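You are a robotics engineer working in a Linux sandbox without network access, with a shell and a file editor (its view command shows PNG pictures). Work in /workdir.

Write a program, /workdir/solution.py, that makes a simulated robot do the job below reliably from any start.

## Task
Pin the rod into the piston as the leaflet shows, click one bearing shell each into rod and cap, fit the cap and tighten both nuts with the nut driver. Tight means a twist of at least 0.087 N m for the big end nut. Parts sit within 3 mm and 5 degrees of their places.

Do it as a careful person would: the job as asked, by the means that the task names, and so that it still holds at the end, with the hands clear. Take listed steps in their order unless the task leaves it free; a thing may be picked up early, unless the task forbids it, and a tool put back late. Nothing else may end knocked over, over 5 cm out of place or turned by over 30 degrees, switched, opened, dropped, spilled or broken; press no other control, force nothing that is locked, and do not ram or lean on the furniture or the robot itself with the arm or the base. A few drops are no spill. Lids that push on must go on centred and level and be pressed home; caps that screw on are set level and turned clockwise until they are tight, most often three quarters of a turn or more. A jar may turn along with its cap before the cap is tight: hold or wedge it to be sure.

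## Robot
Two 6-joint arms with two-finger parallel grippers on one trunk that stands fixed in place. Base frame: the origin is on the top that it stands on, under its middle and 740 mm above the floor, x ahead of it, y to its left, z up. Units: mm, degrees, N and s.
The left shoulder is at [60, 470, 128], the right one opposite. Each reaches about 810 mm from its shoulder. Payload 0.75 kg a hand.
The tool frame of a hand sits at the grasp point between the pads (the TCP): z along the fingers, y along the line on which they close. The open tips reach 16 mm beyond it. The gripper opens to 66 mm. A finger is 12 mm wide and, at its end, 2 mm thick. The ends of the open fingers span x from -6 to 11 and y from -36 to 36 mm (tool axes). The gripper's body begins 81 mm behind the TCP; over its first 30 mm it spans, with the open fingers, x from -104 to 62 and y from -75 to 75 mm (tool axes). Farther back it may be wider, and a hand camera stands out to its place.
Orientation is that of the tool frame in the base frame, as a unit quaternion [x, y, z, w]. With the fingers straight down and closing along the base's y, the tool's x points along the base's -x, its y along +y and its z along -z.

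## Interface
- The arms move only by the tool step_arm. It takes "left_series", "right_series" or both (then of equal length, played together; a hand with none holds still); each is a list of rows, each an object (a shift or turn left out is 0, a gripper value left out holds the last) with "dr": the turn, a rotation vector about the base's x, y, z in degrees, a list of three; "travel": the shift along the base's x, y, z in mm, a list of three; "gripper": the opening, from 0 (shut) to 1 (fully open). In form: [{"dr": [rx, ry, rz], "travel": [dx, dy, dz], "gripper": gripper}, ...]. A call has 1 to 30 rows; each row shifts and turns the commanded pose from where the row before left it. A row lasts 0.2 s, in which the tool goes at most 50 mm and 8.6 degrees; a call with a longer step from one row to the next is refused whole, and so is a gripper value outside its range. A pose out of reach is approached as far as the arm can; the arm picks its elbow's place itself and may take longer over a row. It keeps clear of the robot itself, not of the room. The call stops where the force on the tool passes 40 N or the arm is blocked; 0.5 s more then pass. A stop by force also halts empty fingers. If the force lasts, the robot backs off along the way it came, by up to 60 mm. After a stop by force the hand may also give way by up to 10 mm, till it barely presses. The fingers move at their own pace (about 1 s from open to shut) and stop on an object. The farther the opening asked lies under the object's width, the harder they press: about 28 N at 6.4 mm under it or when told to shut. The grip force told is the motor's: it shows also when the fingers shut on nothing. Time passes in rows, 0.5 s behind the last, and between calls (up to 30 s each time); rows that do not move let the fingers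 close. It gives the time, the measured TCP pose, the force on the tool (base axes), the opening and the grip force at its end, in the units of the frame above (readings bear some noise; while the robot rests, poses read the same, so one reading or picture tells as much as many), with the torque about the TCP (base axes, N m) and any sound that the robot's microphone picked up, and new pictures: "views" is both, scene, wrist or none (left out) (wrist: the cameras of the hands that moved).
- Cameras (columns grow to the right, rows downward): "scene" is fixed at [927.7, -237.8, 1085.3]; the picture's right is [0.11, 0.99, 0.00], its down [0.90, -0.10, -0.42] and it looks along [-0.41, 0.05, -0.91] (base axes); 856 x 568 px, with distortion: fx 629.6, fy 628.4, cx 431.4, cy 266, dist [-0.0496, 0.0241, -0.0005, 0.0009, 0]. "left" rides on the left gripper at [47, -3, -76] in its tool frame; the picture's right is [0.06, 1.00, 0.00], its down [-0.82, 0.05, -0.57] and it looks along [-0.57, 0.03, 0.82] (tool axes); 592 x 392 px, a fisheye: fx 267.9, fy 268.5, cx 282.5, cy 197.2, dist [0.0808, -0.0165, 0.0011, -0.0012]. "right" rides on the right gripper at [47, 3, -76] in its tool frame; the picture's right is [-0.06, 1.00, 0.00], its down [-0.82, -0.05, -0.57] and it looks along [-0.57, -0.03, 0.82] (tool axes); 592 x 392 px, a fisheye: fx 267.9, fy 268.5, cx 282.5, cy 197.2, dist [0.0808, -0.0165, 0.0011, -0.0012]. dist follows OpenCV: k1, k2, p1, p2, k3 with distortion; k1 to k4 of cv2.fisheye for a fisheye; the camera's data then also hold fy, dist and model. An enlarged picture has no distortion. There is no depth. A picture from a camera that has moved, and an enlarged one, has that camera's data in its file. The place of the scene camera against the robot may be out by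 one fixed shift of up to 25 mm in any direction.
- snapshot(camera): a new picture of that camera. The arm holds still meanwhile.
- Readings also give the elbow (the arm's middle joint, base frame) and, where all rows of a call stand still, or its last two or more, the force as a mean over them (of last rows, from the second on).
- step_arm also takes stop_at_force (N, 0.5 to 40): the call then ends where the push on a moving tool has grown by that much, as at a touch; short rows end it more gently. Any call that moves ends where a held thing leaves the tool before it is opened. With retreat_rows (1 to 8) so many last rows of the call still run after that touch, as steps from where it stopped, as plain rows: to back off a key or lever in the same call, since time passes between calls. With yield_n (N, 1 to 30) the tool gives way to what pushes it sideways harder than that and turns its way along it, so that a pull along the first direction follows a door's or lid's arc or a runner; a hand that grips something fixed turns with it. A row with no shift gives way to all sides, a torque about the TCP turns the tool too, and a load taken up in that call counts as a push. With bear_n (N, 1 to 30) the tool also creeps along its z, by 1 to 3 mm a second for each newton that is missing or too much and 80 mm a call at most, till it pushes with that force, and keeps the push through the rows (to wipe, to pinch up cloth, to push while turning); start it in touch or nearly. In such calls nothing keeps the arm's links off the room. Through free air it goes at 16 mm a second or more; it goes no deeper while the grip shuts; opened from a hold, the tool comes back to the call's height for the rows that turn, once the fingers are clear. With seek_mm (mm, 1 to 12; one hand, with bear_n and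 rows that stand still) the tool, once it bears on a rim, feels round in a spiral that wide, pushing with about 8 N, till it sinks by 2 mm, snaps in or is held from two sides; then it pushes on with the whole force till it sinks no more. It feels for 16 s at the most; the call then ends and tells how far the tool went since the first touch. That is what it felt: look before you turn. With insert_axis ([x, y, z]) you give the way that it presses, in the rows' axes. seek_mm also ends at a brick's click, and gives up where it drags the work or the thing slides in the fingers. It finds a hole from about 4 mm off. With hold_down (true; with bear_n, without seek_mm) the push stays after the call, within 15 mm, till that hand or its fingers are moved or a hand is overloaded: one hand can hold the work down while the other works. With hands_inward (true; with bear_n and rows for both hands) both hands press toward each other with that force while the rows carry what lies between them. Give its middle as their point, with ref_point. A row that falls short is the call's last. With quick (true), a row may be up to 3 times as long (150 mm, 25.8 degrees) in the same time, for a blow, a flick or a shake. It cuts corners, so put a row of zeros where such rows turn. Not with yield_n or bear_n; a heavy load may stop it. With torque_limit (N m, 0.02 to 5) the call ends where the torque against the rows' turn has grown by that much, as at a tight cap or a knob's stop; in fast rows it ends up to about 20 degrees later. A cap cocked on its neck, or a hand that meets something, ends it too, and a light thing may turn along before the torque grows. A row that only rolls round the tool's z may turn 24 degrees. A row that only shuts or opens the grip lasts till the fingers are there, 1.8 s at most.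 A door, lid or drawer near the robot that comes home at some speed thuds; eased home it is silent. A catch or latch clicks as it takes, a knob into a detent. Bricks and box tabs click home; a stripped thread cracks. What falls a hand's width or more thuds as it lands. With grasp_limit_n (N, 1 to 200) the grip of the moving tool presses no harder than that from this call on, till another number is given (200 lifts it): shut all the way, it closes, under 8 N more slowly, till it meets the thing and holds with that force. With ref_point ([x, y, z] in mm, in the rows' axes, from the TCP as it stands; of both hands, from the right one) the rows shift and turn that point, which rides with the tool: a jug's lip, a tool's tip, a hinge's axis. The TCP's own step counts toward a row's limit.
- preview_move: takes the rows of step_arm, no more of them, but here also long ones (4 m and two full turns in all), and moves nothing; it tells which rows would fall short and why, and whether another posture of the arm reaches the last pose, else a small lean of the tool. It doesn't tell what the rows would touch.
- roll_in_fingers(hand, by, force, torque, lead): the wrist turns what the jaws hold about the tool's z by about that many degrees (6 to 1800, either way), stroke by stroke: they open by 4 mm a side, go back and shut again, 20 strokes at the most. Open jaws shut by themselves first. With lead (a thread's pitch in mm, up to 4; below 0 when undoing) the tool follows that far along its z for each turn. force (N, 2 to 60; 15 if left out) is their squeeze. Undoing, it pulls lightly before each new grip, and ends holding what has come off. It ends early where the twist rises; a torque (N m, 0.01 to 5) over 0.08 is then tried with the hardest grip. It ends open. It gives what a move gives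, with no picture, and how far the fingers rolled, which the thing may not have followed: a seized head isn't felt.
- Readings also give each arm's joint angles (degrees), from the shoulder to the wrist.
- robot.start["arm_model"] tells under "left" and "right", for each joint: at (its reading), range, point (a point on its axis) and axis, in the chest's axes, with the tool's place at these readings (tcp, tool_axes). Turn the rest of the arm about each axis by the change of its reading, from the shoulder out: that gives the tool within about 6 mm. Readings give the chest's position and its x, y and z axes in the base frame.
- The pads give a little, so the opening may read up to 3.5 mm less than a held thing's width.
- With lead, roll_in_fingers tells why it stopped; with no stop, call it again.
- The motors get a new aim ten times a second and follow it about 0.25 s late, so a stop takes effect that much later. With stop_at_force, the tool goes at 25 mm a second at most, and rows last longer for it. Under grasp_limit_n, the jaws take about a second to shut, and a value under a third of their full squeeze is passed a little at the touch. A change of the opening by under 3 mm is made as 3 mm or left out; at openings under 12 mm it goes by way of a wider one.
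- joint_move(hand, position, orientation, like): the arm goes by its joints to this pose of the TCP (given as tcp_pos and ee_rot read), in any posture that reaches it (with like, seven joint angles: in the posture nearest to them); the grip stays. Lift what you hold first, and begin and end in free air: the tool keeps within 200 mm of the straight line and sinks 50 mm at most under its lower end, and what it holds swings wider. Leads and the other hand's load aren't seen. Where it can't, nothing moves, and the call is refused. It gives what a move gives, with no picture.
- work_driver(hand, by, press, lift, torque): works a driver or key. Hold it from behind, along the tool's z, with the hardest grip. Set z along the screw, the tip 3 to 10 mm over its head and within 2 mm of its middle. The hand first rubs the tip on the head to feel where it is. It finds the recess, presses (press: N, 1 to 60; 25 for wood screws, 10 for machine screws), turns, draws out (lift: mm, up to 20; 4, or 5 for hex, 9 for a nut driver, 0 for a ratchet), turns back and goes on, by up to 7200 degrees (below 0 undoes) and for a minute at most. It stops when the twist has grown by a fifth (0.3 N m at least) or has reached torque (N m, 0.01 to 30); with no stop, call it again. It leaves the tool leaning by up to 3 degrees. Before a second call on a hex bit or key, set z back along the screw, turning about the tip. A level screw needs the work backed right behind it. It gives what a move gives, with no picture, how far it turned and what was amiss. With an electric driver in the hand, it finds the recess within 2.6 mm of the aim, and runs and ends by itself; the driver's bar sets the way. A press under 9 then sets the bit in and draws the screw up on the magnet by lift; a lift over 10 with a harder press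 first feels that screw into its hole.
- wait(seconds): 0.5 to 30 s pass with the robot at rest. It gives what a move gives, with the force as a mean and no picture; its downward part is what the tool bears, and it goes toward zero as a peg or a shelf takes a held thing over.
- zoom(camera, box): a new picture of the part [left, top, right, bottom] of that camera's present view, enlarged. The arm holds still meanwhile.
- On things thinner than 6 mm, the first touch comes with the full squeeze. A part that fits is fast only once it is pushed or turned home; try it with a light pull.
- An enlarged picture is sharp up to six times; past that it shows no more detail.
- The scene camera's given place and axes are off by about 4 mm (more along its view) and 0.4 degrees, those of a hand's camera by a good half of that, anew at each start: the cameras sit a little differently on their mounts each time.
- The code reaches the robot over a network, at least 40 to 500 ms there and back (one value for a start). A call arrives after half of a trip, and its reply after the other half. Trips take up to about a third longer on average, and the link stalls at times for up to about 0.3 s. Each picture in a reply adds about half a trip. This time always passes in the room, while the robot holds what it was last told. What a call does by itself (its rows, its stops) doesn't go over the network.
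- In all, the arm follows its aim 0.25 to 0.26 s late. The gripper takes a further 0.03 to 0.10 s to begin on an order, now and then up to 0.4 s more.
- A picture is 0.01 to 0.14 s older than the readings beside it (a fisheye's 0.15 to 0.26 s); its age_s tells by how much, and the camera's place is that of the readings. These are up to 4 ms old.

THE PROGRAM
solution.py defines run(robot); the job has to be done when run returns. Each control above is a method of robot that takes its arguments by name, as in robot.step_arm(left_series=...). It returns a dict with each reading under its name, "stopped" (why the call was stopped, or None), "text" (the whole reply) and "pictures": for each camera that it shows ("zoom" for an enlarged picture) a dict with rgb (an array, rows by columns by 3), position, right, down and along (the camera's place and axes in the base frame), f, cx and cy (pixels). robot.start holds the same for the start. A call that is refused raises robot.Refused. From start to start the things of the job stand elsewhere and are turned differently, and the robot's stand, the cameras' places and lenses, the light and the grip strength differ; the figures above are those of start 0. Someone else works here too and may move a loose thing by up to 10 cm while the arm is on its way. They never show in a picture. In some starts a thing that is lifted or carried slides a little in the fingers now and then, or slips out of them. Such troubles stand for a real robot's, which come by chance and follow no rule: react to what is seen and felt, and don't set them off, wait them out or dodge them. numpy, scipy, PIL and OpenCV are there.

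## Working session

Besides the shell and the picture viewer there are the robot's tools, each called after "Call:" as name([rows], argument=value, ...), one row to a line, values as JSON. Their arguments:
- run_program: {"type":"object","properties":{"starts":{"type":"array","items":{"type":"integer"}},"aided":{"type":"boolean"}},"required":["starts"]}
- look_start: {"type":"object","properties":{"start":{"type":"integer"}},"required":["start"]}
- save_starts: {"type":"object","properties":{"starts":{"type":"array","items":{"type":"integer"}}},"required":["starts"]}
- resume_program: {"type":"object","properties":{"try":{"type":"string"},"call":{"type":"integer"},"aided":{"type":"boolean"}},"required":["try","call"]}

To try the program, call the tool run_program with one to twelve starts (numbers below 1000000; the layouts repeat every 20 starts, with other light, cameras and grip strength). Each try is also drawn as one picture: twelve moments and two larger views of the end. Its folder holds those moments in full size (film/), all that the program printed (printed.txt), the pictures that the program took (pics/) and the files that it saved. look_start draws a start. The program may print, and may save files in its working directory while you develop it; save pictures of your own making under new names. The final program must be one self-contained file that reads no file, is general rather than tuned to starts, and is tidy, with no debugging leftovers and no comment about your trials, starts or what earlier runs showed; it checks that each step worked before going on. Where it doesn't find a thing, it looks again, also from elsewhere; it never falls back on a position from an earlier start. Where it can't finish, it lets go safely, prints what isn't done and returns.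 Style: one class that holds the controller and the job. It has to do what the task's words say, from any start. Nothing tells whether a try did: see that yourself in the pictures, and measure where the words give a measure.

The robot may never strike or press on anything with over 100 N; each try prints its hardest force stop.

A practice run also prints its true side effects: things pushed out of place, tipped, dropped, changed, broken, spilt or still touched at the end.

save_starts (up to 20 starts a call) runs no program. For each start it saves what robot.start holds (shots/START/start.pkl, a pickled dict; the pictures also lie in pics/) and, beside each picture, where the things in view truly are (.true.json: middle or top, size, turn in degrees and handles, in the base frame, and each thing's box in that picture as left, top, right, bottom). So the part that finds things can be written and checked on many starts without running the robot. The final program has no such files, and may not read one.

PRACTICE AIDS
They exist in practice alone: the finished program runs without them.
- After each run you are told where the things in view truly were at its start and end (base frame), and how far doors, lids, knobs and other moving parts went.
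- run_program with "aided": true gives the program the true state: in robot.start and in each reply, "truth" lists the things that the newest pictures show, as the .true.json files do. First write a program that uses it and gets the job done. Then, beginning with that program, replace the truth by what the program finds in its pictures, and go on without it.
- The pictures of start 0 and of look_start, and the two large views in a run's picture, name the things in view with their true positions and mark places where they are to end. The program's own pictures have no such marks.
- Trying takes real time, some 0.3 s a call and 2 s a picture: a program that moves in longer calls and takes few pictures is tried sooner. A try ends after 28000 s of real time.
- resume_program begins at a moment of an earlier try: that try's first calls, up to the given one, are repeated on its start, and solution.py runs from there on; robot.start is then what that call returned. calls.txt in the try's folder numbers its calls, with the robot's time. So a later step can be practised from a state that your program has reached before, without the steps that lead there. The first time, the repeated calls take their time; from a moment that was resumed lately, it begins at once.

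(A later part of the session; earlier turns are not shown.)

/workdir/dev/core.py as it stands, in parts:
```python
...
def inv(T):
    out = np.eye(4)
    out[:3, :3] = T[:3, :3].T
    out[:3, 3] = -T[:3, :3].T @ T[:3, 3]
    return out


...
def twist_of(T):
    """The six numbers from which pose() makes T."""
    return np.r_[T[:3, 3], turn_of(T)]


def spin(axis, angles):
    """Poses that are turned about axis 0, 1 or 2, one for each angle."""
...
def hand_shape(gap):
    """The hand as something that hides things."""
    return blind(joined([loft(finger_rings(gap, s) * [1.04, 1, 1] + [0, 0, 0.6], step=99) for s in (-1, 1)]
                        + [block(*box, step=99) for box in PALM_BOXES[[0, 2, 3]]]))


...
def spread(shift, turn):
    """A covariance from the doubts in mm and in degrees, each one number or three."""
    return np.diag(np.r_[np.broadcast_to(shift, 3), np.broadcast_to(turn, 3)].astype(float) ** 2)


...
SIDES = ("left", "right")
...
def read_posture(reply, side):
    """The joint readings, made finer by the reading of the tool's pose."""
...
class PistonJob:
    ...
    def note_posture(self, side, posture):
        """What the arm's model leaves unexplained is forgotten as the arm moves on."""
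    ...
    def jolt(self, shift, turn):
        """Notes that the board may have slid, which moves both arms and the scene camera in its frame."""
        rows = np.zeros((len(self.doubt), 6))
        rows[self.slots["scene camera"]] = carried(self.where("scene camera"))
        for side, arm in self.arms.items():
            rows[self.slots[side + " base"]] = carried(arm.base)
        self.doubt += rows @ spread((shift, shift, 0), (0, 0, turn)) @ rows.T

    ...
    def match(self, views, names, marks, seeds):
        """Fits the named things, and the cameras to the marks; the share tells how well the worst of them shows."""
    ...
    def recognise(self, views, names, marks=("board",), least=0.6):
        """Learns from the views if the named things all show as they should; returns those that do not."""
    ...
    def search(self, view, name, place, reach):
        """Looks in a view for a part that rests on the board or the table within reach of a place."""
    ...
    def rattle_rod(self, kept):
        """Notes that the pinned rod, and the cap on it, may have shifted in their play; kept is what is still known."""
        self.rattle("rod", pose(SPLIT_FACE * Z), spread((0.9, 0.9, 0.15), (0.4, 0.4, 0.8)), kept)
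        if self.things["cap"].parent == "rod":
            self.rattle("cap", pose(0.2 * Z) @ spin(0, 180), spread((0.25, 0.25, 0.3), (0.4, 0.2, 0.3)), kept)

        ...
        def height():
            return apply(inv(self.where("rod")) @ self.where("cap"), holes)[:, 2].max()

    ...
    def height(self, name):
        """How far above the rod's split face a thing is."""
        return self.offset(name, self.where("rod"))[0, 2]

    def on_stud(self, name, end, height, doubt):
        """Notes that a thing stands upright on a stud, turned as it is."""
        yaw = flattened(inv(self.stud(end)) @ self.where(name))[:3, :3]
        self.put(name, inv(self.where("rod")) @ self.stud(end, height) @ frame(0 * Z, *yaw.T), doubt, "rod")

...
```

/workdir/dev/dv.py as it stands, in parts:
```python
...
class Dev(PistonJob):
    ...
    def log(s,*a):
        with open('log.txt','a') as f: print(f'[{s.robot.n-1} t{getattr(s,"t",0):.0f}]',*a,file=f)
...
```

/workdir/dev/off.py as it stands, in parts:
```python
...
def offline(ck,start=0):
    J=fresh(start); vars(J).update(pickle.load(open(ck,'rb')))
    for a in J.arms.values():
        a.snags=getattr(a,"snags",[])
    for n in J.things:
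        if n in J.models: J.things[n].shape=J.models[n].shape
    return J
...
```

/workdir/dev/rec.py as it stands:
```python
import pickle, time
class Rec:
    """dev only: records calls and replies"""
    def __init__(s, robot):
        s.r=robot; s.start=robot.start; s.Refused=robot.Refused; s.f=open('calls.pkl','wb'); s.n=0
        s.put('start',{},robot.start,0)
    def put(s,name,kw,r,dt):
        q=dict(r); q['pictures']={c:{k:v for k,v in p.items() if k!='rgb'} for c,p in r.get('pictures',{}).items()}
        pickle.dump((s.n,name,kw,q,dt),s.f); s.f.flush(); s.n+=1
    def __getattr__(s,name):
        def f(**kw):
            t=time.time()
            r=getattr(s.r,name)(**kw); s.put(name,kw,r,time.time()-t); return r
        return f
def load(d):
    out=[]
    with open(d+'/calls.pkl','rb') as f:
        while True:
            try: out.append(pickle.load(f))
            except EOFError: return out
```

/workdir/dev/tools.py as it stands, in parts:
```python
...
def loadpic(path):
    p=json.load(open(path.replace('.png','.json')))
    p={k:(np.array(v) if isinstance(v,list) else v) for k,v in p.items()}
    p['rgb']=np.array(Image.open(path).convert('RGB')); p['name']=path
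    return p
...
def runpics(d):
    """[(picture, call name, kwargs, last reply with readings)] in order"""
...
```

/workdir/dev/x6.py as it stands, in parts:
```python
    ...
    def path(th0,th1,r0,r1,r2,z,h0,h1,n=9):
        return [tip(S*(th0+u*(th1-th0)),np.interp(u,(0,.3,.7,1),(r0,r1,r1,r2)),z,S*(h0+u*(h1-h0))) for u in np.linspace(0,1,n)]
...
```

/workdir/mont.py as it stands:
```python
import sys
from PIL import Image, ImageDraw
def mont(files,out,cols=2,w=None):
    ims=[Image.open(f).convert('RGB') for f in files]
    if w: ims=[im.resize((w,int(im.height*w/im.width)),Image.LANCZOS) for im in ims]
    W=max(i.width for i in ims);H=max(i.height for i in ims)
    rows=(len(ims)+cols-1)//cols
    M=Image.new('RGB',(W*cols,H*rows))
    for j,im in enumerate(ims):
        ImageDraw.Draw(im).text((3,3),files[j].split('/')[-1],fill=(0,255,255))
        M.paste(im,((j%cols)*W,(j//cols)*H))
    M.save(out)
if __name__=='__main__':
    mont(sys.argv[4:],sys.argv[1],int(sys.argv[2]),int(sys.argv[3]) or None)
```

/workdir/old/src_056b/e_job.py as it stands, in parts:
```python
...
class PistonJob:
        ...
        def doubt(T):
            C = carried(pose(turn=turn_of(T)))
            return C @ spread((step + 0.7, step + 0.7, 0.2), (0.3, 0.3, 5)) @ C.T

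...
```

```bash
cd /workdir; grep -E "=== STEP|TROUBLE|SOUND|STOP|located|NONE|choose|arc" runs/065_start37/log.txt | sed -n '14,60p'|cut -c1-170; awk '/=== STEP 11/{f=1} f' runs/065_start37/log.txt | head -64 | cut -c1-170
```

```text
[315 t428] TROUBLE Unfinished('the shell 2 has moved') check:1194 < look:1477 < lay_shell:2402 < fit_shell:2388 < logged:70
[320 t434] choose shell 2 rh 7.1 20.4 tilt 74 head 89 x [ 0.   -0.28 -0.96] at [ -0. -31. 211.] 0.1s
[328 t447] TROUBLE Unfinished('the shell 2 has moved') check:1194 < look:1477 < grasp:1822 < hand_over:1902 < fetch:2069
[334 t458] choose shell 2 rd 3.1 20.4 tilt 58 head 92 x [-0.33 -0.51 -0.79] at [-125.    6.  156.] 0.1s
[368 t504] SOUND heard: snap 'snap'
[373 t507] === STEP 6 clicking a shell into the cap
[373 t507] choose shell 1 rh 7.5 20.4 tilt 35 head 90 x [-0.    0.82  0.57] at [  60. -301.   52.] 2.0s
[420 t578] choose shell 1 ld 0.5 20.4 tilt 36 head -89 x [ 0.15 -0.79  0.59] at [-150.    7.  171.] 0.1s
[449 t614] SOUND heard: snap 'snap'
[454 t617] === STEP 7 fitting the cap
[454 t617] choose cap lh 7.5 20 tilt 15 head -90 x [-0.   -0.97  0.26] at [-70. 138.  48.] 0.4s
[489 t679] choose cap rd 1.2 20 tilt 114 head 69 x [ 0.92 -0.39  0.07] at [-29. -60. 276.] 0.1s
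[512 t703] === STEP 8 starting the nut 2
[517 t716] located nut 2 [-50.8  245.26  15.07   0.05   0.03  11.08]
[517 t716] choose nut 2 ld 4.1 10 tilt 44 head -79 x [-0.14  0.71 -0.69] at [-52. 253.  35.] 0.1s
[539 t743] arc left tilt 44 head 5 x [-0.72 -0.06 -0.7 ] at [-7. -1. 20.] 85.0
[560 t770] === STEP 9 starting the nut 1
[565 t782] located nut 1 [-131.3   -50.68   15.07    0.     -0.    -29.81]
[565 t782] choose nut 1 rs 15.5 10 tilt 15 head 0 x [-0.97 -0.   -0.26] at [-132.  -51.   37.] 0.1s
[593 t812] choose nut 1 ld 4.8 10 tilt 46 head -94 x [ 0.05  0.69 -0.72] at [-123.  -30.   34.] 0.1s
[612 t836] arc left tilt 46 head -20 x [-0.66  0.23 -0.72] at [-6.  2. 19.] 45.0
[640 t866] === STEP 10 tightening the nut 2
[640 t866] choose driver ld 3.8 30.5 tilt 55 head 60 x [-0.29 -0.5  -0.82] at [ 18. 277.  80.] 0.1s
[695 t927] arc left tilt 60 head 10 x [-0.49 -0.09 -0.87] at [-4. -1. 63.] 100.0
[798 t1172] === STEP 11 tightening the nut 1
[798 t1172] choose driver ld 3.7 30.5 tilt 56 head -18 x [-0.54  0.16 -0.82] at [ -3.  35. 248.] 0.2s
[940 t1318] TROUBLE Unfinished('the driver does not go onto the nut 1') seat_driver:2553 < tighten:2563 < logged:70
[945 t1320] choose driver ld 2.1 30.5 tilt 55 head -31 x [-0.52  0.26 -0.81] at [ -1. -28. 278.] 0.0s
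[1067 t1444] TROUBLE Unfinished('the driver does not go onto the nut 1') seat_driver:2553 < tighten:2563 < logged:70
[1072 t1446] choose driver ld 2.1 30.5 tilt 55 head -30 x [-0.52  0.25 -0.82] at [ -2. -27. 278.] 0.1s
[1205 t1582] TROUBLE Unfinished('the driver does not go onto the nut 1') seat_driver:2553 < tighten:2563 < logged:70
[1210 t1584] choose driver ld 2.1 30.5 tilt 54 head -29 x [-0.53  0.24 -0.81] at [ -2. -26. 277.] 0.1s
[1345 t1720] TROUBLE Unfinished('the driver does not go onto the nut 1') seat_driver:2553 < tighten:2563 < logged:70
[1350 t1722] choose driver ld 2.2 30.5 tilt 54 head -29 x [-0.53  0.25 -0.81] at [ -1. -27. 276.] 0.1s
[1477 t1853] TROUBLE Unfinished('the driver does not go onto the nut 1') seat_driver:2553 < tighten:2563 < logged:70
[1482 t1855] choose driver ld 2.2 30.5 tilt 54 head -28 x [-0.53  0.24 -0.81] at [ -1. -27. 278.] 0.1s
[1601 t1980] TROUBLE Unfinished('the driver does not go onto the nut 1') seat_driver:2553 < tighten:2563 < logged:70
[1606 t1982] choose driver ld 2.2 30.5 tilt 54 head -29 x [-0.53  0.26 -0.81] at [ -1. -27. 276.] 0.1s
[1747 t2130] TROUBLE Unfinished('the driver does not go onto the nut 1') seat_driver:2553 < tighten:2563 < logged:70
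[1752 t2135] SOUND heard: thud 'thud'
[1788 t2202] located driver [-110.08   -1.42  113.17  -83.31  159.54    0.23]
[1788 t2202] choose driver lh 9.3 30.5 tilt 50 head -80 x [ 0.11 -0.63  0.76] at [-112.    7.   62.] 0.5s
[1820 t2260] choose driver rd 3.7 30.5 tilt 40 head 20 x [-0.72  0.56 -0.41] at [-126. -155.  350.] 0.1s
[1845 t2286] arc left tilt 65 head -5 x [-0.42  0.04 -0.91] at [-5.  0. 63.] 75.0
[1853 t2301] TROUBLE TimeoutError('dev time limit') take_in:15 < command:1584 < move:1598 < move:49 < glide:1610
[798 t1172] === STEP 11 tightening the nut 1
[798 t1172] choose driver ld 3.7 30.5 tilt 56 head -18 x [-0.54  0.16 -0.82] at [ -3.  35. 248.] 0.2s
[799 t1176] travel left tilt 55 head -18 x [-0.55  0.16 -0.82] at [-35.  44. 270.] 0.1s
[801 t1177] look left ok board:0.94/76 0.0s
[803 t1178] look left ok board:1.00/27 driver:0.66/135 0.4s
[803 t1178]       driver [-0.    0.01 -0.01  0.04  0.01  0.62]
[806 t1181] look left ok board:0.98/47 driver:0.65/129 0.3s
[811 t1187] settle left 0.47 in 5
[812 t1188] fingers left 0 -> 28.4 force 32.7
[816 t1191] look left ok driver:0.74/146 0.3s
[816 t1191]       driver [-0.87 -0.81  0.59 -1.24  0.99 -1.04]
[817 t1194] travel left tilt 57 head -32 x [-0.46  0.29 -0.84] at [ -4. -26. 275.] 0.1s
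[820 t1195] look left scene ok rod:0.96/44 board:0.90/783 cap:0.92/300 driver:0.68/217 0.9s
[820 t1195]       driver [ 0.41  0.29 -0.24  0.92 -0.21  0.08]
[820 t1195]       rod [ 0.58  0.84  0.   -0.35 -0.05 -0.5 ]
[824 t1198] look left scene ok driver:0.65/235 board:0.90/779 cap:0.93/381 rod:0.88/46 nut 1:0.97/115 0.9s
[826 t1203] settle left 0.11 in 2
[827 t1204] advance driver to [  0.33 -29.55 200.1 ] short 4.6 off [ 0.75 -0.12  4.56  0.11 -0.59  0.31]
[830 t1205] look left scene ok rod:0.92/49 board:0.90/778 cap:0.95/428 driver:0.68/238 0.9s
[830 t1205]       driver [ 0.48  0.34 -0.26  0.9  -1.18 -0.38]
[830 t1205]    offset driver [ 0.48  0.51  4.57  1.   -1.87  0.07]
[834 t1209] look left scene ok driver:0.74/257 board:0.91/813 cap:0.93/372 rod:0.94/44 nut 1:0.99/146 1.0s
[844 t1221] settle left 0.74 in 10
[845 t1222] advance driver to [  0.23 -29.92 200.07] short 3.4 off [-0.03 -0.02  3.37 -0.15 -0.3   0.13]
[848 t1223] look left scene ok rod:0.92/44 board:0.90/818 cap:0.96/443 driver:0.69/244 0.9s
[848 t1223]    offset driver [ 0.08  0.06  3.49  0.08 -0.39 -0.14]
[852 t1227] look left scene ok driver:0.70/242 board:0.91/804 cap:0.94/392 rod:0.92/45 nut 1:0.91/123 0.9s
[852 t1227]       rod [ 0.21  0.78  0.02 -0.32 -0.   -0.25]
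[856 t1233] settle left 0.36 in 4
[857 t1234] advance driver to [  0.23 -29.15 200.21] short 3.5 off [ 0.37  0.04  3.47  0.08 -0.5   0.16]
[860 t1235] look left scene ok rod:0.90/47 board:0.90/787 cap:0.93/433 driver:0.70/249 1.0s
[860 t1235]    offset driver [ 0.06  0.17  3.48  0.25 -0.62 -0.08]
[864 t1239] look left scene FAIL driver:0.44/153 board:0.90/787 cap:0.95/388 rod:0.83/44 nut 1:0.92/133 1.0s
[864 t1239]       rod [ 0.23  0.6   0.02 -0.25 -0.01 -0.26]
[866 t1239] look scene ok board:0.91/1134 0.0s
[866 t1239] follow_board [ 0.12 -0.41 -0.   -0.   -0.    0.02]
[867 t1239] rediscover driver True [-2.41 -1.05  0.77 -0.87  2.35 -0.04] 0.9s
[867 t1239]    offset nut 1 [ 0.01 -0.31 -0.05  0.07 -0.04  0.02]
[867 t1239]    offset driver [-2.42 -1.05  0.77 -0.87  2.35 -0.04]
[867 t1239]    offset cap [ 0.14  0.23  0.01  0.08  0.01 -0.02]
[867 t1239] look left scene ok driver:0.74/258 board:0.90/776 cap:0.95/384 rod:0.85/44 nut 1:0.96/132 1.2s
[867 t1239]       rod [ 0.17  0.69  0.02 -0.28  0.   -0.24]
[867 t1239]       driver [ 1.09  0.65 -0.68  0.9  -1.42 -0.34]
[877 t1255] settle left 0.39 in 10
[878 t1256] advance driver to [  0.2  -28.86 200.29] short 4.3 off [ 0.57 -0.15  4.33  0.35 -0.46 -0.02]
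[881 t1258] look left scene ok rod:0.89/49 board:0.90/762 cap:0.93/421 driver:0.71/250 0.9s
[881 t1258]       driver [ 0.08  0.23 -0.14  0.21 -0.04 -0.7 ]
[881 t1258]    offset driver [-0.44  0.78  4.33  0.52 -0.72 -0.67]
[885 t1262] look left scene ok driver:0.74/260 board:0.91/788 cap:0.94/380 rod:0.94/48 nut 1:0.98/132 1.0s
[895 t1274] settle left 0.68 in 10
[896 t1274] advance driver to [  0.18 -29.66 200.22] short 3.1 off [ 0.23  0.07  3.1  -0.03 -0.3   0.22]
[899 t1276] look left scene ok rod:0.91/49 board:0.91/794 cap:0.94/431 driver:0.73/262 1.1s
[899 t1276]    offset driver [ 0.08  0.2   3.55  0.04 -0.44  0.08]
[903 t1280] look left scene ok driver:0.73/257 board:0.92/781 cap:0.94/383 rod:0.93/51 nut 1:0.95/125 0.9s
[909 t1288] settle left 0.38 in 6
[910 t1289] advance driver to [  0.21 -29.5  200.27] short 4.1 off [ 0.09  0.83  4.11  0.1  -0.57  0.43]
[913 t1290] look left scene ok rod:0.93/53 board:0.91/769 cap:0.93/413 driver:0.71/257 0.9s
[913 t1290]    offset driver [ 0.03  1.03  4.18  0.26 -0.75  0.23]
[917 t1294] look left scene ok driver:0.73/256 board:0.91/777 cap:0.94/388 rod:0.88/45 nut 1:0.95/143 0.9s
[917 t1294]       rod [ 0.19  0.71 -0.02 -0.27  0.   -0.26]
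[921 t1300] settle left 0.24 in 4
[922 t1301] advance driver to [  0.19 -29.1  200.27] short 3.4 off [ 0.6  -0.28  3.35  0.24 -0.35  0.06]
[925 t1302] look left scene ok rod:0.82/45 board:0.90/778 cap:0.94/434 driver:0.75/268 0.2s
[925 t1302]    offset driver [ 0.16  0.04  3.54  0.05 -0.49 -0.23]
```

```bash
cd /workdir; sed -n '/=== STEP 10/,/=== STEP 11/p' runs/065_start37/log.txt | grep -E "stroke|offset driver|look|driver \[" | tail -42 | cut -c1-150; python mont.py pics/m.png 2 900 runs/065_start37/look_0806_left.jpg runs/065_start37/look_0824_left.jpg runs/065_start37/look_0824_scene.jpg runs/065_start37/look_0848_scene.jpg; sed -n '/^def driver_model/,/^def /p' src/b_models.py
```

```text
[735 t1038]    offset driver [-0.15 -0.01 -0.04  0.1  -0.02  0.73]
[737 t1047] stroke 100.0 gap 30.8
[739 t1056] stroke 100.0 gap 27.3
[741 t1063] stroke 100.0 gap 30.7
[743 t1071] stroke 100.0 gap 30.7
[746 t1072] look left scene ok rod:0.92/99 board:0.90/934 cap:0.91/489 driver:0.83/327 0.2s
[746 t1072]       driver [-0.03  0.01 -0.03  0.09  0.08  0.91]
[746 t1072]    offset driver [ 0.05 -0.   -0.02 -0.01 -0.01  0.97]
[748 t1082] stroke 100.0 gap 27.3
[750 t1090] stroke 100.0 gap 30.7
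[752 t1098] stroke 100.0 gap 30.7
[755 t1099] look left scene ok rod:0.92/99 board:0.88/924 cap:0.90/488 driver:0.82/323 0.2s
[755 t1099]       driver [ 0.02  0.02  0.02  0.13 -0.07  0.76]
[755 t1099]    offset driver [ 0.05 -0.01  0.02  0.02 -0.02  0.79]
[757 t1106] stroke 40 gap 27.3
[760 t1107] look left scene ok rod:0.92/103 board:0.88/916 cap:0.91/495 driver:0.81/328 0.2s
[760 t1107]       driver [ 0.    0.06  0.    0.11  0.02 -1.09]
[760 t1107]    offset driver [ 0.3   0.12 -0.01 -0.04  0.07 -0.93]
[762 t1114] stroke 40 gap 30.8
[765 t1115] look left scene ok rod:0.90/103 board:0.88/923 cap:0.91/488 driver:0.81/320 0.2s
[765 t1115]       driver [-0.02  0.03  0.01  0.12  0.13  2.08]
[765 t1115]    offset driver [-0.08 -0.22  0.01  0.11  0.01  1.97]
[767 t1121] stroke 40 gap 30.7
[770 t1122] look left scene ok rod:0.93/104 board:0.90/938 cap:0.91/504 driver:0.80/309 0.2s
[770 t1122]       driver [-0.06 -0.    0.01  0.01  0.16 -1.11]
[770 t1122]    offset driver [-0.07  0.01 -0.   -0.01 -0.01 -1.12]
[772 t1130] stroke 40 gap 27.3
[775 t1131] look left scene ok rod:0.93/105 board:0.89/930 cap:0.90/494 driver:0.76/309 0.2s
[775 t1131]    offset driver [-0.12  0.15 -0.04 -0.03 -0.08 -0.18]
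[777 t1138] stroke 40 gap 30.9
[780 t1139] look left scene ok rod:0.87/104 board:0.89/923 cap:0.90/500 driver:0.83/319 1.1s
[780 t1139]       driver [-0.03 -0.02  0.02 -0.15  0.08  1.52]
[780 t1139]    offset driver [ 0.18  0.08  0.02 -0.05  0.12  1.44]
[782 t1147] stroke 40 gap 27.6
[785 t1148] look left scene ok rod:0.95/109 board:0.89/939 cap:0.90/500 driver:0.84/369 0.2s
[785 t1148]       driver [ 0.   -0.04  0.03 -0.12 -0.07 -4.03]
[787 t1156] stroke 40 gap 31.1
[790 t1157] look left scene ok rod:0.94/116 board:0.89/929 cap:0.91/489 driver:0.71/278 1.5s
[790 t1157]       driver [  0.02  -0.02   0.04  -0.11   0.01 -12.92]
[792 t1165] stroke 40 gap 30.2
[795 t1166] look left scene ok rod:0.92/113 board:0.88/927 cap:0.90/503 driver:0.69/266 1.8s
[795 t1166]       driver [ 0.   -0.03  0.09 -0.04 -0.13 -1.64]
def driver_model():
    """Its origin is the mouth of the socket, whose corners point along x; z runs up to the handle."""
    lobes = arc(1, count=36) * (1 - 0.07 * np.cos(np.radians(np.arange(36) * 60)))[:, None]
    handle = [lift(lobes * r, 2, z) for r, z in ((8.5, 39.2), (14.9, 45.9), (14.9, 91.8), (11.4, 98))]
    return model([loft(handle, crease=40, bare=(1, 2)), lathe([(4.3, 18.4), (4.3, 39.2)], 2, bare=(0,)),
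                  lathe([(7.8, 0), (7.8, 18.4), (6.3, 19.9)], 2, step=1, crease=60)],
                 [(-15, 15, -15, 15, 39, 98), (-7.5, 7.5, -7.5, 7.5, 0, 39)])


def leaflet_model():
```

View /workdir/pics/m.png

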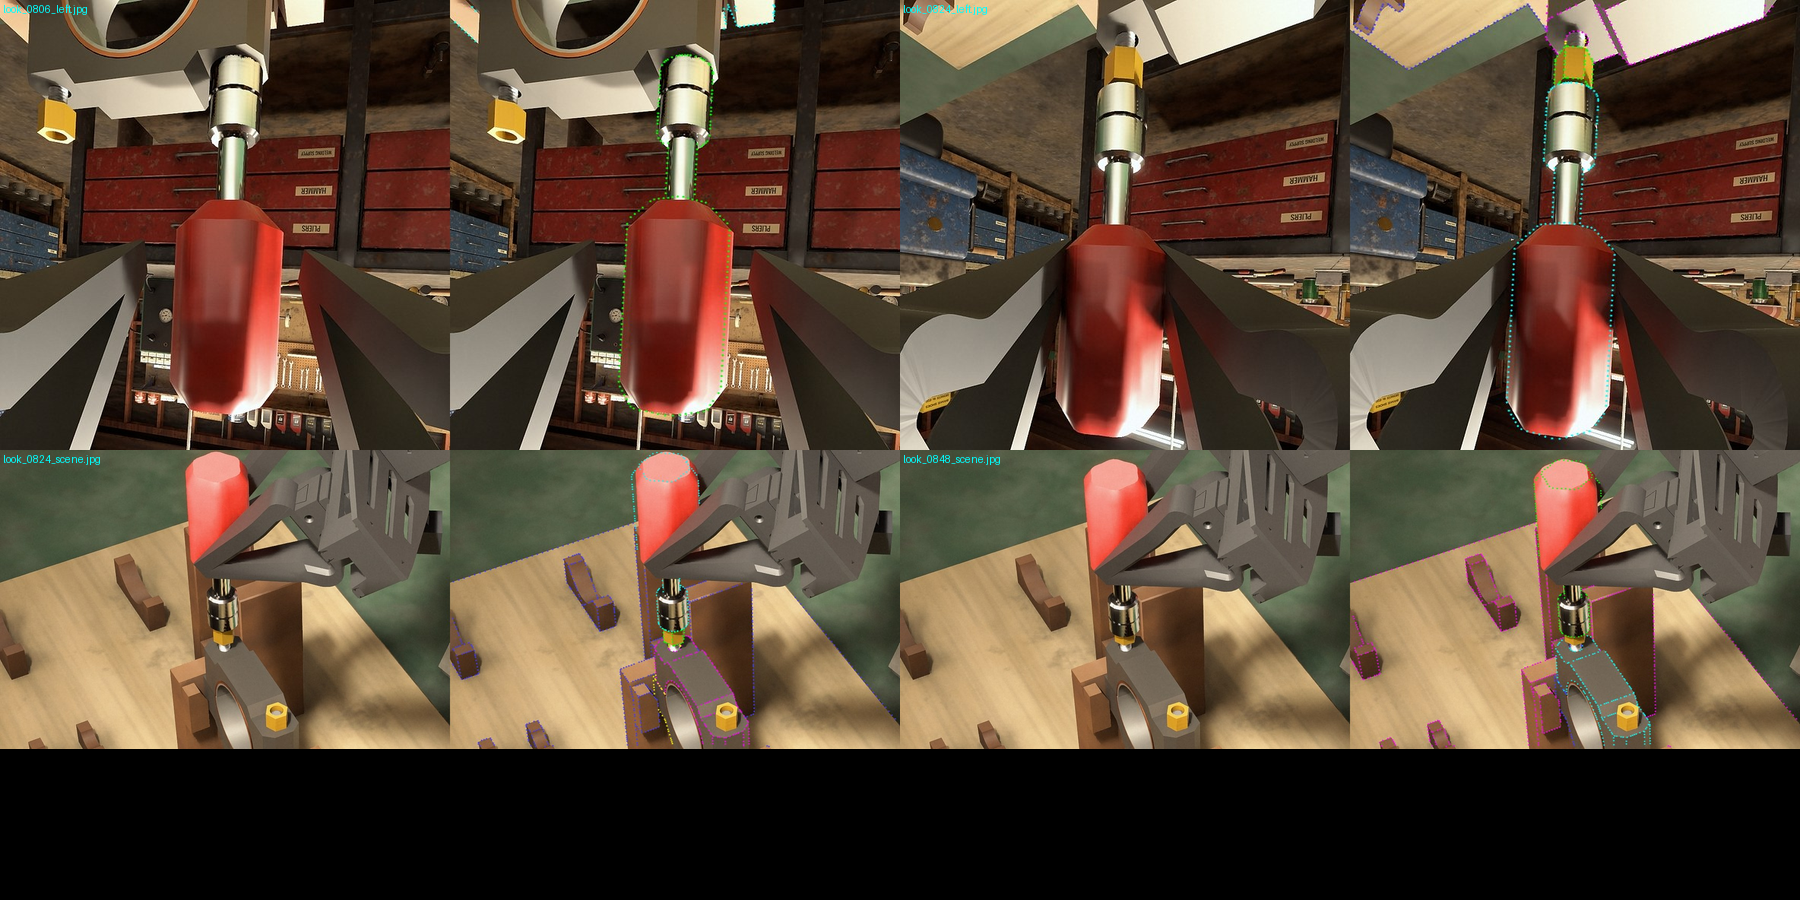

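```bash
cd /workdir; cat /tmp/p30.py; cat dev/off.py; sed -n '/def runpics/,/^def /p' dev/tools.py; sed -n '/^def fit/,/^def /p' src/c_fit.py
```

```text
import sys; sys.path.insert(0,'/workdir/dev')
from off import *
def test(run,ck,name,call,tilt):
    d='/workdir/runs/'+run; J=offline(d+'/ck_'+ck+'.pkl'); J.overlays=False; J.time_limit=9999
    P={p['call']:(p,n,kw,last) for p,n,kw,last in runpics(d) if call-2<=p['call']<=call+3}
    print({k:(v[1],v[0]['cam']) for k,v in P.items()})
    p,_,_,last=P[call]; side=p['cam']
    for s in SIDES: J.note_posture(s,read_posture(last,s)); J.arms[s].gap=last[s+'_finger_gap']; J.things[s].shape=hand_shape(round(J.arms[s].gap))
    rec=lambda k:Record(picture=P[k][0],carrier=P[k][0]['cam']+' camera',mount=np.eye(4))
    held=inv(hand_poses((0,0,7),tilt,90,0,2)); J.put(name,held,between_pads(held),side)
    J.unsettle(side+' rest',3*ARM_DOUBTS['rest']); J.recognise([rec(call)],())
    J.view=lambda c,pts=None: rec(call)
    t=time.time(); ok=J.find_in_hand(name); print(run,ok,twist_of(inv(held)@J.things[name].pose),f'{time.time()-t:.1f}s',J.last_fit.match)
    J.draw([rec(call)],[name],('board',),None,'_'+run)
for a in eval(sys.argv[1]): test(*a)
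"""offline job from a checkpoint or a saved start"""
from dv import *
class Fake:
    n=0
    class Refused(Exception): pass
    def __init__(s,start): s.start=start
    def snapshot(s,camera): return s.start
def fresh(start):
    os.chdir('/tmp'); J=Dev(Fake(pickle.load(open(f'/workdir/shots/{start}/start.pkl','rb')))); J.log=lambda *a:print(*a); return J
def offline(ck,start=0):
    J=fresh(start); vars(J).update(pickle.load(open(ck,'rb')))
    for a in J.arms.values():
        a.snags=getattr(a,"snags",[])
    for n in J.things:
        if n in J.models: J.things[n].shape=J.models[n].shape
    return J
def layout(k):
    """surveyed and parked"""
    f=f'/workdir/dev/cache/lay{k}.pkl'
    if not os.path.exists(f):
        J=fresh(k); v=J.view('scene'); J.find_board(v); J.find_leaflet(v); J.spot_nuts(v); print([J.where(n)[:3,3] for n in NUTS if n in J.things]); os.makedirs('/workdir/dev/cache',exist_ok=True)
        pickle.dump((J.where('leaflet'),J.things['scene camera'].pose,J.arms['left'].base),open(f,'wb'))
    J=fresh(k); L,C,B=pickle.load(open(f,'rb'))
    J.things['leaflet']=Record(pose=L,parent=None,shape=J.models['leaflet'].shape); J.put('scene camera',C,spread(1,0.1))
    B=inv(BOARD[k])
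    for side in SIDES: J.arms[side].base=B; J.note_posture(side,PARKING[side].copy())
    return J
def why(J,side,T,gap,name):
    a=J.arms[side]; B=J.surroundings(side,(OTHER[side],name)); q=J.posture(side,T)
    r=np.minimum(q-JOINT_RANGE[:,0],JOINT_RANGE[:,1]-q)
    return 'room %.0f(j%d) hand %.1f arm %.0f'%(r.min(),r.argmin(),clearance(T[None],hand_body(gap),B,30)[0],arm_clearance(side,q+a.offsets,a.base,B,60)[0])
def stage(J,n):
    """things as after step n"""
    J.things['piston'].pose=spin(2,180)
    if n>=2: J.things['rod'].pose=pose(166*Z)
    if n>=3: J.put('pin',pose(46*Z),spread(1,1),'piston')
    if n>=4: J.put('shell 1',np.eye(4),spread(1,1),'rod')
    if n>=5: J.put('shell 2',np.eye(4),spread(1,1),'cap')
    if n>=6: J.things['cap'].pose=pose(166*Z)@spin(0,180)
    return J
def runpics(d):
    """[(picture, call name, kwargs, last reply with readings)] in order"""
    files=sorted(glob.glob(d+'/pics/*.png'),key=lambda f:int(os.path.basename(f).split('_')[0])); out=[]; last=None; used={}
    for n,name,kw,r,dt in load(d):
        if 'left_tcp_pos' in r: last=r
        for c in r['pictures']:
            fs=[f for f in files if f.endswith('_'+c+'.png')]; i=used.get(c,0); used[c]=i+1
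            p=loadpic(fs[i]); p['cam']=kw.get('camera',c); p['call']=n; out.append((p,name,kw,last))
    return out
def fit(views, things, free, prior, used, seed=0, tries=40):
    """Fits the free things to the pictures' edges; prior is the covariance of their twists, each in its own frame.

    Only the edges of the used things count, and a seed above 0 begins at a random place. Returns the poses, their
    twists and covariance, a score and, for each used thing, the share and the number of edge points that met an edge.
    """
    stiffness, doubt, dice = np.linalg.inv(prior), prior, np.random.default_rng(seed)
    expected = {name: things[name].pose for name in free}
    things = {name: Record(**vars(thing)) for name, thing in things.items()}
    result = Record(covariance=prior, score=0.0, match={})
    if seed:
        doubt = prior / 2
        for name, twist in zip(free, dice.multivariate_normal(np.zeros(len(prior)), prior).reshape(-1, 2, 3)):
            things[name].pose = things[name].pose @ pose(*twist)
    for _ in range(5):
        rows = edge_rows(views, things, free, used, 4.0)
        if not rows:
            break
        J = np.concatenate([r[3] for r in rows])
        widths = np.sqrt((J @ doubt * J).sum(1))
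        reach = int(np.clip(2.5 * np.percentile(widths, 80), 4, 48))
        offsets, quality, J, owners, tolerances = edge_evidence(rows, reach)
        pull = np.concatenate([twist_of(inv(things[name].pose) @ expected[name]) for name in free])
        starts = dice.multivariate_normal(np.zeros(len(pull)), doubt, tries if reach > 5 else 1, check_valid="ignore")
        starts[0] = 0
        moves, scores, precisions = settle_on_edges(offsets, quality, J, starts, widths, pull, stiffness)
        best = scores.argmax()
        for k, name in enumerate(free):
            things[name].pose = things[name].pose @ pose(*moves[best, 6 * k:6 * k + 6].reshape(2, 3))
        met = ((np.abs(offsets - (J @ moves[best])[:, None]) < tolerances[:, None]) & (quality > 0.25)).any(1)
        result = Record(covariance=np.linalg.inv(precisions[best]), score=float(scores[best]),
                        match={name: (float(met[owners == name].mean()), int(met[owners == name].sum()))
                               for name in set(owners)})
        if reach <= 6 and np.percentile(np.abs(J @ moves[best]), 90) < 1.5:
            break
        doubt = 0.05 * doubt + 0.05 * np.outer(moves[best], moves[best]) + result.covariance
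    result.poses = {name: things[name].pose for name in free}
    result.twists = np.concatenate([twist_of(inv(expected[name]) @ things[name].pose) for name in free])
    return result


def edge_maps(picture, tolerance):
```

```bash
mkdir -p /tmp/t; cat > /tmp/p40.py <<'E'
import sys,re; sys.path.insert(0,'/workdir/dev')
from off import *
def test(run,ck,last_n):
    d='/workdir/runs/'+run; J=offline(f'{d}/ck_s{ck+1}.pkl'); J.overlays=False; J.time_limit=9999; J.log=lambda *a:None
    L=open(d+'/log.txt').read().split('\n'); num=lambda l:int(l[1:].split()[0])
    a=[num(l) for l in L if f'=== STEP {ck} ' in l][0]; b=[num(l) for l in L if f'=== STEP {ck+1} ' in l][0]
    looks=[l for k,l in enumerate(L) if ' look ' in l and 'stroke' in L[k-1] and a<num(l)<b][-last_n:]
    P={p['call']:(p,last) for p,n,kw,last in runpics(d,[num(l)-k for l in looks for k in (0,1)])}
    end=1 if ck==10 else -1; things,doubt=J.things,J.doubt
    for l in looks:
        n=num(l); last=P[n][1]; J.things={k:Record(**vars(v)) for k,v in things.items()}; J.doubt=doubt.copy()
        for s in SIDES: J.note_posture(s,read_posture(last,s)); J.arms[s].gap=last[s+'_finger_gap']; J.things[s].shape=hand_shape(round(J.arms[s].gap))
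        V=[Record(picture=P[k][0],carrier=P[k][0]['cam']+' camera',mount=np.eye(4)) for k in (n-1,n)]
        J.jolt(1,0.2); J.rattle_rod(0.5); J.on_stud('driver',end,J.height('driver'),spread((0.15,0.15,0.5),(0.3,0.3,3)))
        J.recognise(V,['cap','driver'],('board','rod'),least=0.4)
        J.on_stud('driver',end,J.height('driver'),spread((0.15,0.15,0.2),(0.3,0.3,SIG)))
        T=J.things['driver'].pose; out=[]
        for y in range(0,60,STEP):
            J.things['driver'].pose=T@spin(2,y); r=J.match(V,['driver','cap'],('board','rod'),1) if FULL else J.match(V,['driver'],(),1)
            out.append((y,y+twist_of(inv(J.things['driver'].pose)@r.poses['driver'])[5],r.score,*r.match['driver']))
        s=max(o[2] for o in out)
        print(run,n,re.search(r'driver:\S+',l).group(),' | '.join('%3.0f %4.0f %.2f/%d'%(o[1],o[2]-s,o[3],o[4]) for o in out))
SIG,STEP,FULL=eval(sys.argv[2])
for a in eval(sys.argv[1]): test(*a)
E
cd /workdir/dev; python - <<'E'
import re
s=open('tools.py').read()
s=s.replace("def runpics(d):","def runpics(d,only=None):").replace("            p=loadpic(fs[i]);","            if only is not None and n not in only: continue\n            p=loadpic(fs[i]);")
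open('tools.py','w').write(s)
E
python /tmp/p40.py "[('065_start37',10,5)]" "(7,10,1)"; python /tmp/p40.py "[('065_start37',10,5)]" "(3,10,0)"
```

```text
065_start37 775 driver:0.76/309   5  -27 0.62/238 |  14    0 0.77/332 |  16  -20 0.76/299 |  24  -27 0.65/249 |  43  -40 0.52/220 |  49  -44 0.52/204
065_start37 780 driver:0.83/319   0  -19 0.70/280 |   5  -31 0.65/255 |  21  -51 0.54/213 |  37  -18 0.82/314 |  38    0 0.80/334 |  48  -42 0.62/243
065_start37 785 driver:0.84/369   7  -23 0.79/310 |  11    0 0.83/373 |  19  -41 0.65/256 |  28  -43 0.62/237 |  38  -53 0.59/232 |  51  -53 0.59/238
065_start37 790 driver:0.71/278  -1    0 0.80/316 |   2  -15 0.79/307 |  22  -46 0.53/223 |  37  -46 0.55/225 |  46  -25 0.66/261 |  53  -20 0.73/290
065_start37 795 driver:0.69/266  -0  -20 0.70/279 |   5  -36 0.65/252 |  19  -50 0.54/211 |  39  -29 0.74/279 |  42    0 0.82/330 |  45  -24 0.79/311
065_start37 775 driver:0.76/309   2  -21 0.62/239 |  13    0 0.74/305 |  16  -12 0.74/290 |  26  -24 0.63/241 |  42  -34 0.50/211 |  49  -36 0.51/201
065_start37 780 driver:0.83/319   0  -18 0.69/274 |   8  -32 0.65/252 |  21  -49 0.53/209 |  34  -21 0.76/290 |  38    0 0.81/318 |  49  -39 0.61/238
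065_start37 785 driver:0.84/369   8  -18 0.82/320 |  11    0 0.83/372 |  19  -39 0.65/256 |  28  -42 0.63/240 |  39  -53 0.59/229 |  50  -51 0.59/240
065_start37 790 driver:0.71/278  -1    0 0.81/317 |   2  -10 0.81/312 |  21  -50 0.51/214 |  33  -51 0.48/198 |  46  -26 0.67/284 |  53  -15 0.79/308
065_start37 795 driver:0.69/266  -0  -20 0.70/279 |   8  -35 0.66/256 |  19  -49 0.54/211 |  34  -36 0.68/256 |  42    0 0.81/328 |  47  -25 0.75/295
```

```bash
cd /workdir; sed -n '/=== STEP 5/,$p' runs/065_start116/log.txt | grep -vE "^\[[0-9]+ t[0-9]+\]       " | head -90 | cut -c1-170
```

```text
[325 t472] === STEP 5 clicking a shell into the rod
[325 t472] choose shell 2 rh 8.7 20.4 tilt 0 head -90 x [-0. -1.  0.] at [ -40. -246.   56.] 0.4s
[327 t486] travel right tilt 0 head -7 x [-0. -1.  0.] at [ -40. -245.   96.] 0.9s
[329 t487] look right ok shell 1:0.70/74 cap:0.40/2 shell 2:0.71/69 piston:0.68/25 board:0.77/350 0.5s
[331 t489] look right ok shell 2:0.75/202 board:0.24/8 0.5s
[334 t492] look right ok shell 2:0.71/184 board:0.00/0 0.4s
[335 t494] settle right 0.14 in 1
[337 t496] settle right 0.39 in 1
[338 t498] fingers right 0 -> 19.7 force 32.8
[343 t502] look right ok shell 2:0.88/224 board:1.00/10 0.1s
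[344 t505] STOP stopped in row 5 (right hand): the held thing left the tool; the commanded pose is now the measured one
[344 t505] TROUBLE Unfinished('the shell 2 slipped out of the fingers') miss_thing:1198 < take_in:1189 < take_in:19 < play:1538 < follow:1576
[348 t510] fingers right 30 -> 30.0 force 0.2
[350 t516] travel right tilt 11 head -29 x [-0.93  0.32 -0.2 ] at [-290. -198.  340.] 0.0s
[352 t516] look scene ok board:0.93/1259 0.0s
[352 t516] follow_board [ 0.1  -0.08 -0.    0.   -0.    0.01]
[354 t522] travel right tilt 48 head 31 x [-0.41  0.9   0.13] at [-127. -292.  135.] 0.0s
[356 t524] look right ok shell 1:0.59/29 board:0.77/269 0.3s
[358 t524] rediscover shell 2 False  3.1s
[358 t524] inspect shell 2 [ -35. -275.   79.]
[359 t535] travel right tilt 28 head -34 x [-0.43 -0.9   0.08] at [-112. -274.  157.] 0.0s
[361 t536] look right ok shell 1:0.76/34 piston:0.29/5 cap:1.00/4 board:0.77/570 0.0s
[362 t536] rediscover shell 2 False  0.4s
[363 t536] rediscover shell 2 False  0.3s
[364 t544] travel right tilt 11 head -29 x [-0.93  0.32 -0.2 ] at [-291. -198.  340.] 0.0s
[366 t554] travel right tilt 28 head -33 x [-0.41 -0.91  0.08] at [-117. -263.  195.] 0.0s
[368 t556] look right ok shell 1:0.82/37 piston:0.62/31 cap:0.71/20 board:0.77/600 0.0s
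[370 t556] rediscover shell 2 True [ -6.28   8.73 -44.05  38.63   5.93   1.82] 8.2s
[370 t556] located shell 2 [ -38.54 -270.14   46.37   31.64    0.17   -0.38]
[370 t556] choose shell 2 rh 8.0 20.4 tilt 8 head -92 x [-0.   -0.99  0.15] at [ -38. -246.   67.] 0.4s
[371 t569] travel right tilt 8 head -91 x [-0.01 -0.99  0.15] at [ -38. -239.  108.] 0.0s
[373 t570] look right ok shell 1:0.80/78 piston:0.87/26 shell 2:0.88/79 board:0.82/357 0.1s
[375 t572] look right ok shell 2:0.85/219 board:0.43/12 0.1s
[378 t575] look right ok shell 2:0.78/208 board:0.43/6 0.1s
[380 t578] settle right 0.75 in 2
[382 t580] settle right 0.59 in 1
[383 t581] fingers right 0 -> 19.4 force 32.9
[388 t586] look right ok shell 2:0.88/228 board:1.00/15 0.1s
[390 t596] travel right tilt 73 head 27 x [-0.06  0.64  0.77] at [ 130. -122.  160.] 0.1s
[392 t602] travel left tilt 52 head -108 x [-0.82 -0.18  0.54] at [178. -41. 205.] 0.0s
[394 t603] look left ok shell 2:0.80/178 board:0.81/30 0.3s
[397 t606] look left ok shell 2:0.81/182 board:0.96/23 0.1s
[399 t608] settle left 0.26 in 2
[401 t610] settle left 0.52 in 1
[402 t612] fingers left 0 -> 19.4 force 32.9
[404 t614] fingers right 30 -> 30.4 force 0.0
[406 t621] travel right tilt 11 head -28 x [-0.93  0.32 -0.19] at [-292. -197.  340.] 0.0s
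[408 t622] look left ok shell 2:0.82/192 board:1.00/19 0.1s
[408 t622] choose shell 2 ld 3.3 20.4 tilt 52 head -107 x [-0.82 -0.18  0.54] at [169. -72. 182.] 0.1s
[410 t635] travel left tilt 70 head -90 x [-0.01 -0.35  0.94] at [  1.  34. 204.] 0.1s
[413 t636] look left scene FAIL rod:0.88/493 shell 2:0.59/268 board:0.93/1479 1.5s
[415 t636] look scene ok board:0.94/1217 0.0s
[415 t636] follow_board [-0.03 -0.06 -0.    0.   -0.    0.02]
[416 t636] rediscover shell 2 True [ 0.03  0.55 -1.58 -2.93  0.32  0.75] 1.4s
[416 t636]    offset shell 2 [ 0.04  0.48 -1.53 -2.93  0.33  0.75]
[416 t636]    offset rod [-0.34 -0.54  0.97 -0.15  0.11  0.1 ]
[416 t636] look left scene ok rod:0.83/466 shell 2:0.74/338 board:0.75/1218 1.5s
[420 t646] look left ok rod:0.89/212 shell 2:0.83/156 board:0.93/826 0.1s
[421 t648] settle left 0.45 in 1
[422 t649] advance shell 2 to [  1.11  -1.47 174.24] short 0.5 off [ 0.31  0.06  0.52  0.1  -0.23  0.01]
[424 t651] fingers left 30 -> 30.4 force 0.1
[428 t654] look left scene ok rod:0.90/610 shell 2:0.77/305 board:0.94/1750 0.3s
[428 t654]    offset shell 2 [-0.   -0.04  0.87  1.92 -0.15 -1.52]
[430 t668] travel left tilt 60 head 180 x [-0.5   0.    0.86] at [ 15.  -1. 179.] 1.0s
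[432 t669] look left ok rod:0.93/235 board:0.92/183 0.1s
[433 t671] settle left 0.56 in 1
[435 t673]    push [-0. -0. -8.] miss [-1.1  -0.67  2.58] at [ -1.73  -1.67 150.3 ] F [6.5, -5.8, 14.4]
[436 t674]    push [ -0.  -0. -14.] miss [-1.29 -1.04  2.45] at [ -1.93  -2.04 150.16] F [-7.8, 6.1, 14.3]
[437 t675]    push [ -0.  -0. -19.] miss [1.43 0.23 2.35] at [  0.79  -0.77 150.06] F [7.8, -6.3, 16.7]
[438 t676] SOUND heard: snap 'snap'
[438 t676]    push [ -0.  -0. -24.] miss [ 0.94 -0.84  1.07] at [  0.31  -1.84 148.78] F [-10.0, 7.9, 23.0]
[443 t679] look left scene ok rod:0.90/476 shell 2:0.83/255 board:0.93/618 0.2s
[443 t679]    offset shell 2 [-0.16  0.09  1.31  4.72 -0.12 -1.77]
[443 t679] TROUBLE Unfinished('the shell 2 does not click into the rod') check:1194 < fit_shell:2392 < logged:70
[446 t687] travel left tilt 8 head -68 x [-0.37  0.92 -0.14] at [216. 308. 337.] 0.0s
[448 t687] look scene ok board:0.94/1292 0.0s
[448 t687] follow_board [ 0.05 -0.25 -0.    0.   -0.    0.02]
[449 t687]    offset shell 2 [-0.16  0.09  1.31  4.72 -0.12 -1.77]
[450 t694] travel right tilt 15 head -0 x [-0.97  0.   -0.26] at [  5.  -2. 187.] 0.1s
[452 t695] look right ok rod:0.86/431 board:0.91/590 0.1s
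[453 t697] settle right 0.27 in 1
[455 t699]    push [-0. -0. -8.] miss [0.04 0.13 0.69] at [  5.62  -0.88 145.87] F [-7.4, -10.2, 7.0]
[456 t700]    push [ -0.  -0. -14.] miss [-0.37 -0.01  0.54] at [  5.21  -1.01 145.72] F [5.9, 10.3, 13.1]
[457 t701]    push [ -0.  -0. -19.] miss [0.07 0.07 0.49] at [  5.65  -0.94 145.67] F [-6.5, -9.4, 15.6]
[458 t702]    push [ -0.  -0. -24.] miss [0.23 0.2  0.65] at [  5.8   -0.81 145.83] F [-2.4, -5.0, 23.3]
[459 t703]    push [ -0.  -0. -29.] miss [-0.15  0.16  0.56] at [  5.43  -0.85 145.75] F [6.0, 6.2, 23.5]
[464 t706] look right scene ok rod:0.88/446 shell 2:0.75/240 board:0.91/1107 0.2s
[464 t706]    offset shell 2 [ 0.25  0.08  0.99  4.46 -1.05 -1.69]
[464 t706] TROUBLE Unfinished('the shell 2 does not click into the rod') check:1194 < fit_shell:2392 < logged:70
[467 t714] travel right tilt 11 head -28 x [-0.93  0.31 -0.19] at [-290. -198.  339.] 0.1s
```

```bash
cd /workdir; grep -h "offset shell" runs/065_start116/log.txt | tail -8; for s in 50 32 33 34 37 38 39; do grep -A9 "snap" runs/065_start$s/log.txt | grep "offset shell"| head -2; done; python mont.py pics/m.png 2 900 runs/065_start116/look_0428_left.jpg runs/065_start116/look_0443_left.jpg runs/065_start116/look_0443_scene.jpg runs/065_start116/look_0464_right.jpg
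```

```text
[491 t742]    offset shell 2 [ 0.26  0.12  1.03  4.24 -1.07 -1.62]
[506 t761]    offset shell 2 [ 0.19  0.1   0.88  4.08 -1.19 -1.63]
[512 t768]    offset shell 2 [ 0.19  0.1   0.88  4.08 -1.19 -1.63]
[527 t787]    offset shell 2 [ 0.2   0.14  0.96  3.96 -1.23 -1.58]
[533 t796]    offset shell 2 [ 0.2   0.14  0.96  3.96 -1.23 -1.58]
[548 t815]    offset shell 2 [ 0.22  0.13  0.91  3.91 -1.   -1.56]
[554 t822]    offset shell 2 [ 0.22  0.13  0.91  3.91 -1.   -1.56]
[569 t841]    offset shell 2 [ 0.17  0.12  0.86  3.88 -1.19 -1.58]
[367 t494]    offset shell 2 [-0.05  0.11 -0.43 -3.71  0.54  0.24]
[444 t592]    offset shell 1 [ 0.12 -0.33  1.35 -2.03 -0.02  0.51]
[341 t484]    offset shell 2 [ 0.11 -0.14  0.28 -1.78  0.56  0.08]
[453 t659]    offset shell 1 [ 0.09 -0.3  -0.7   3.29  0.1  -0.05]
[362 t504]    offset shell 2 [ 0.   -0.14  0.22 -1.83  0.45 -0.15]
[444 t618]    offset shell 1 [ 0.28 -0.39  0.99 -1.19  0.32  0.26]
[372 t483]    offset shell 2 [-0.27 -0.49  0.13  0.24  0.31 -0.1 ]
[454 t588]    offset shell 1 [-0.07 -0.54  0.03  0.    0.    0.01]
[373 t507]    offset shell 2 [ 0.33  0.13 -0.09  0.49  0.51  0.28]
[454 t617]    offset shell 1 [-0.07  0.67  1.19  0.82 -0.59  0.73]
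[396 t538]    offset shell 2 [-0.17 -0.13  0.    0.    0.   -0.01]
[468 t646]    offset shell 1 [ 0.06 -0.49  1.09 -0.01 -0.18 -0.29]
[350 t459]    offset shell 2 [ 0.26 -0.47  0.9  -1.48  0.29  0.28]
[421 t558]    offset shell 1 [ 0.15 -0.38  0.66 -0.44  0.14 -0.96]
```

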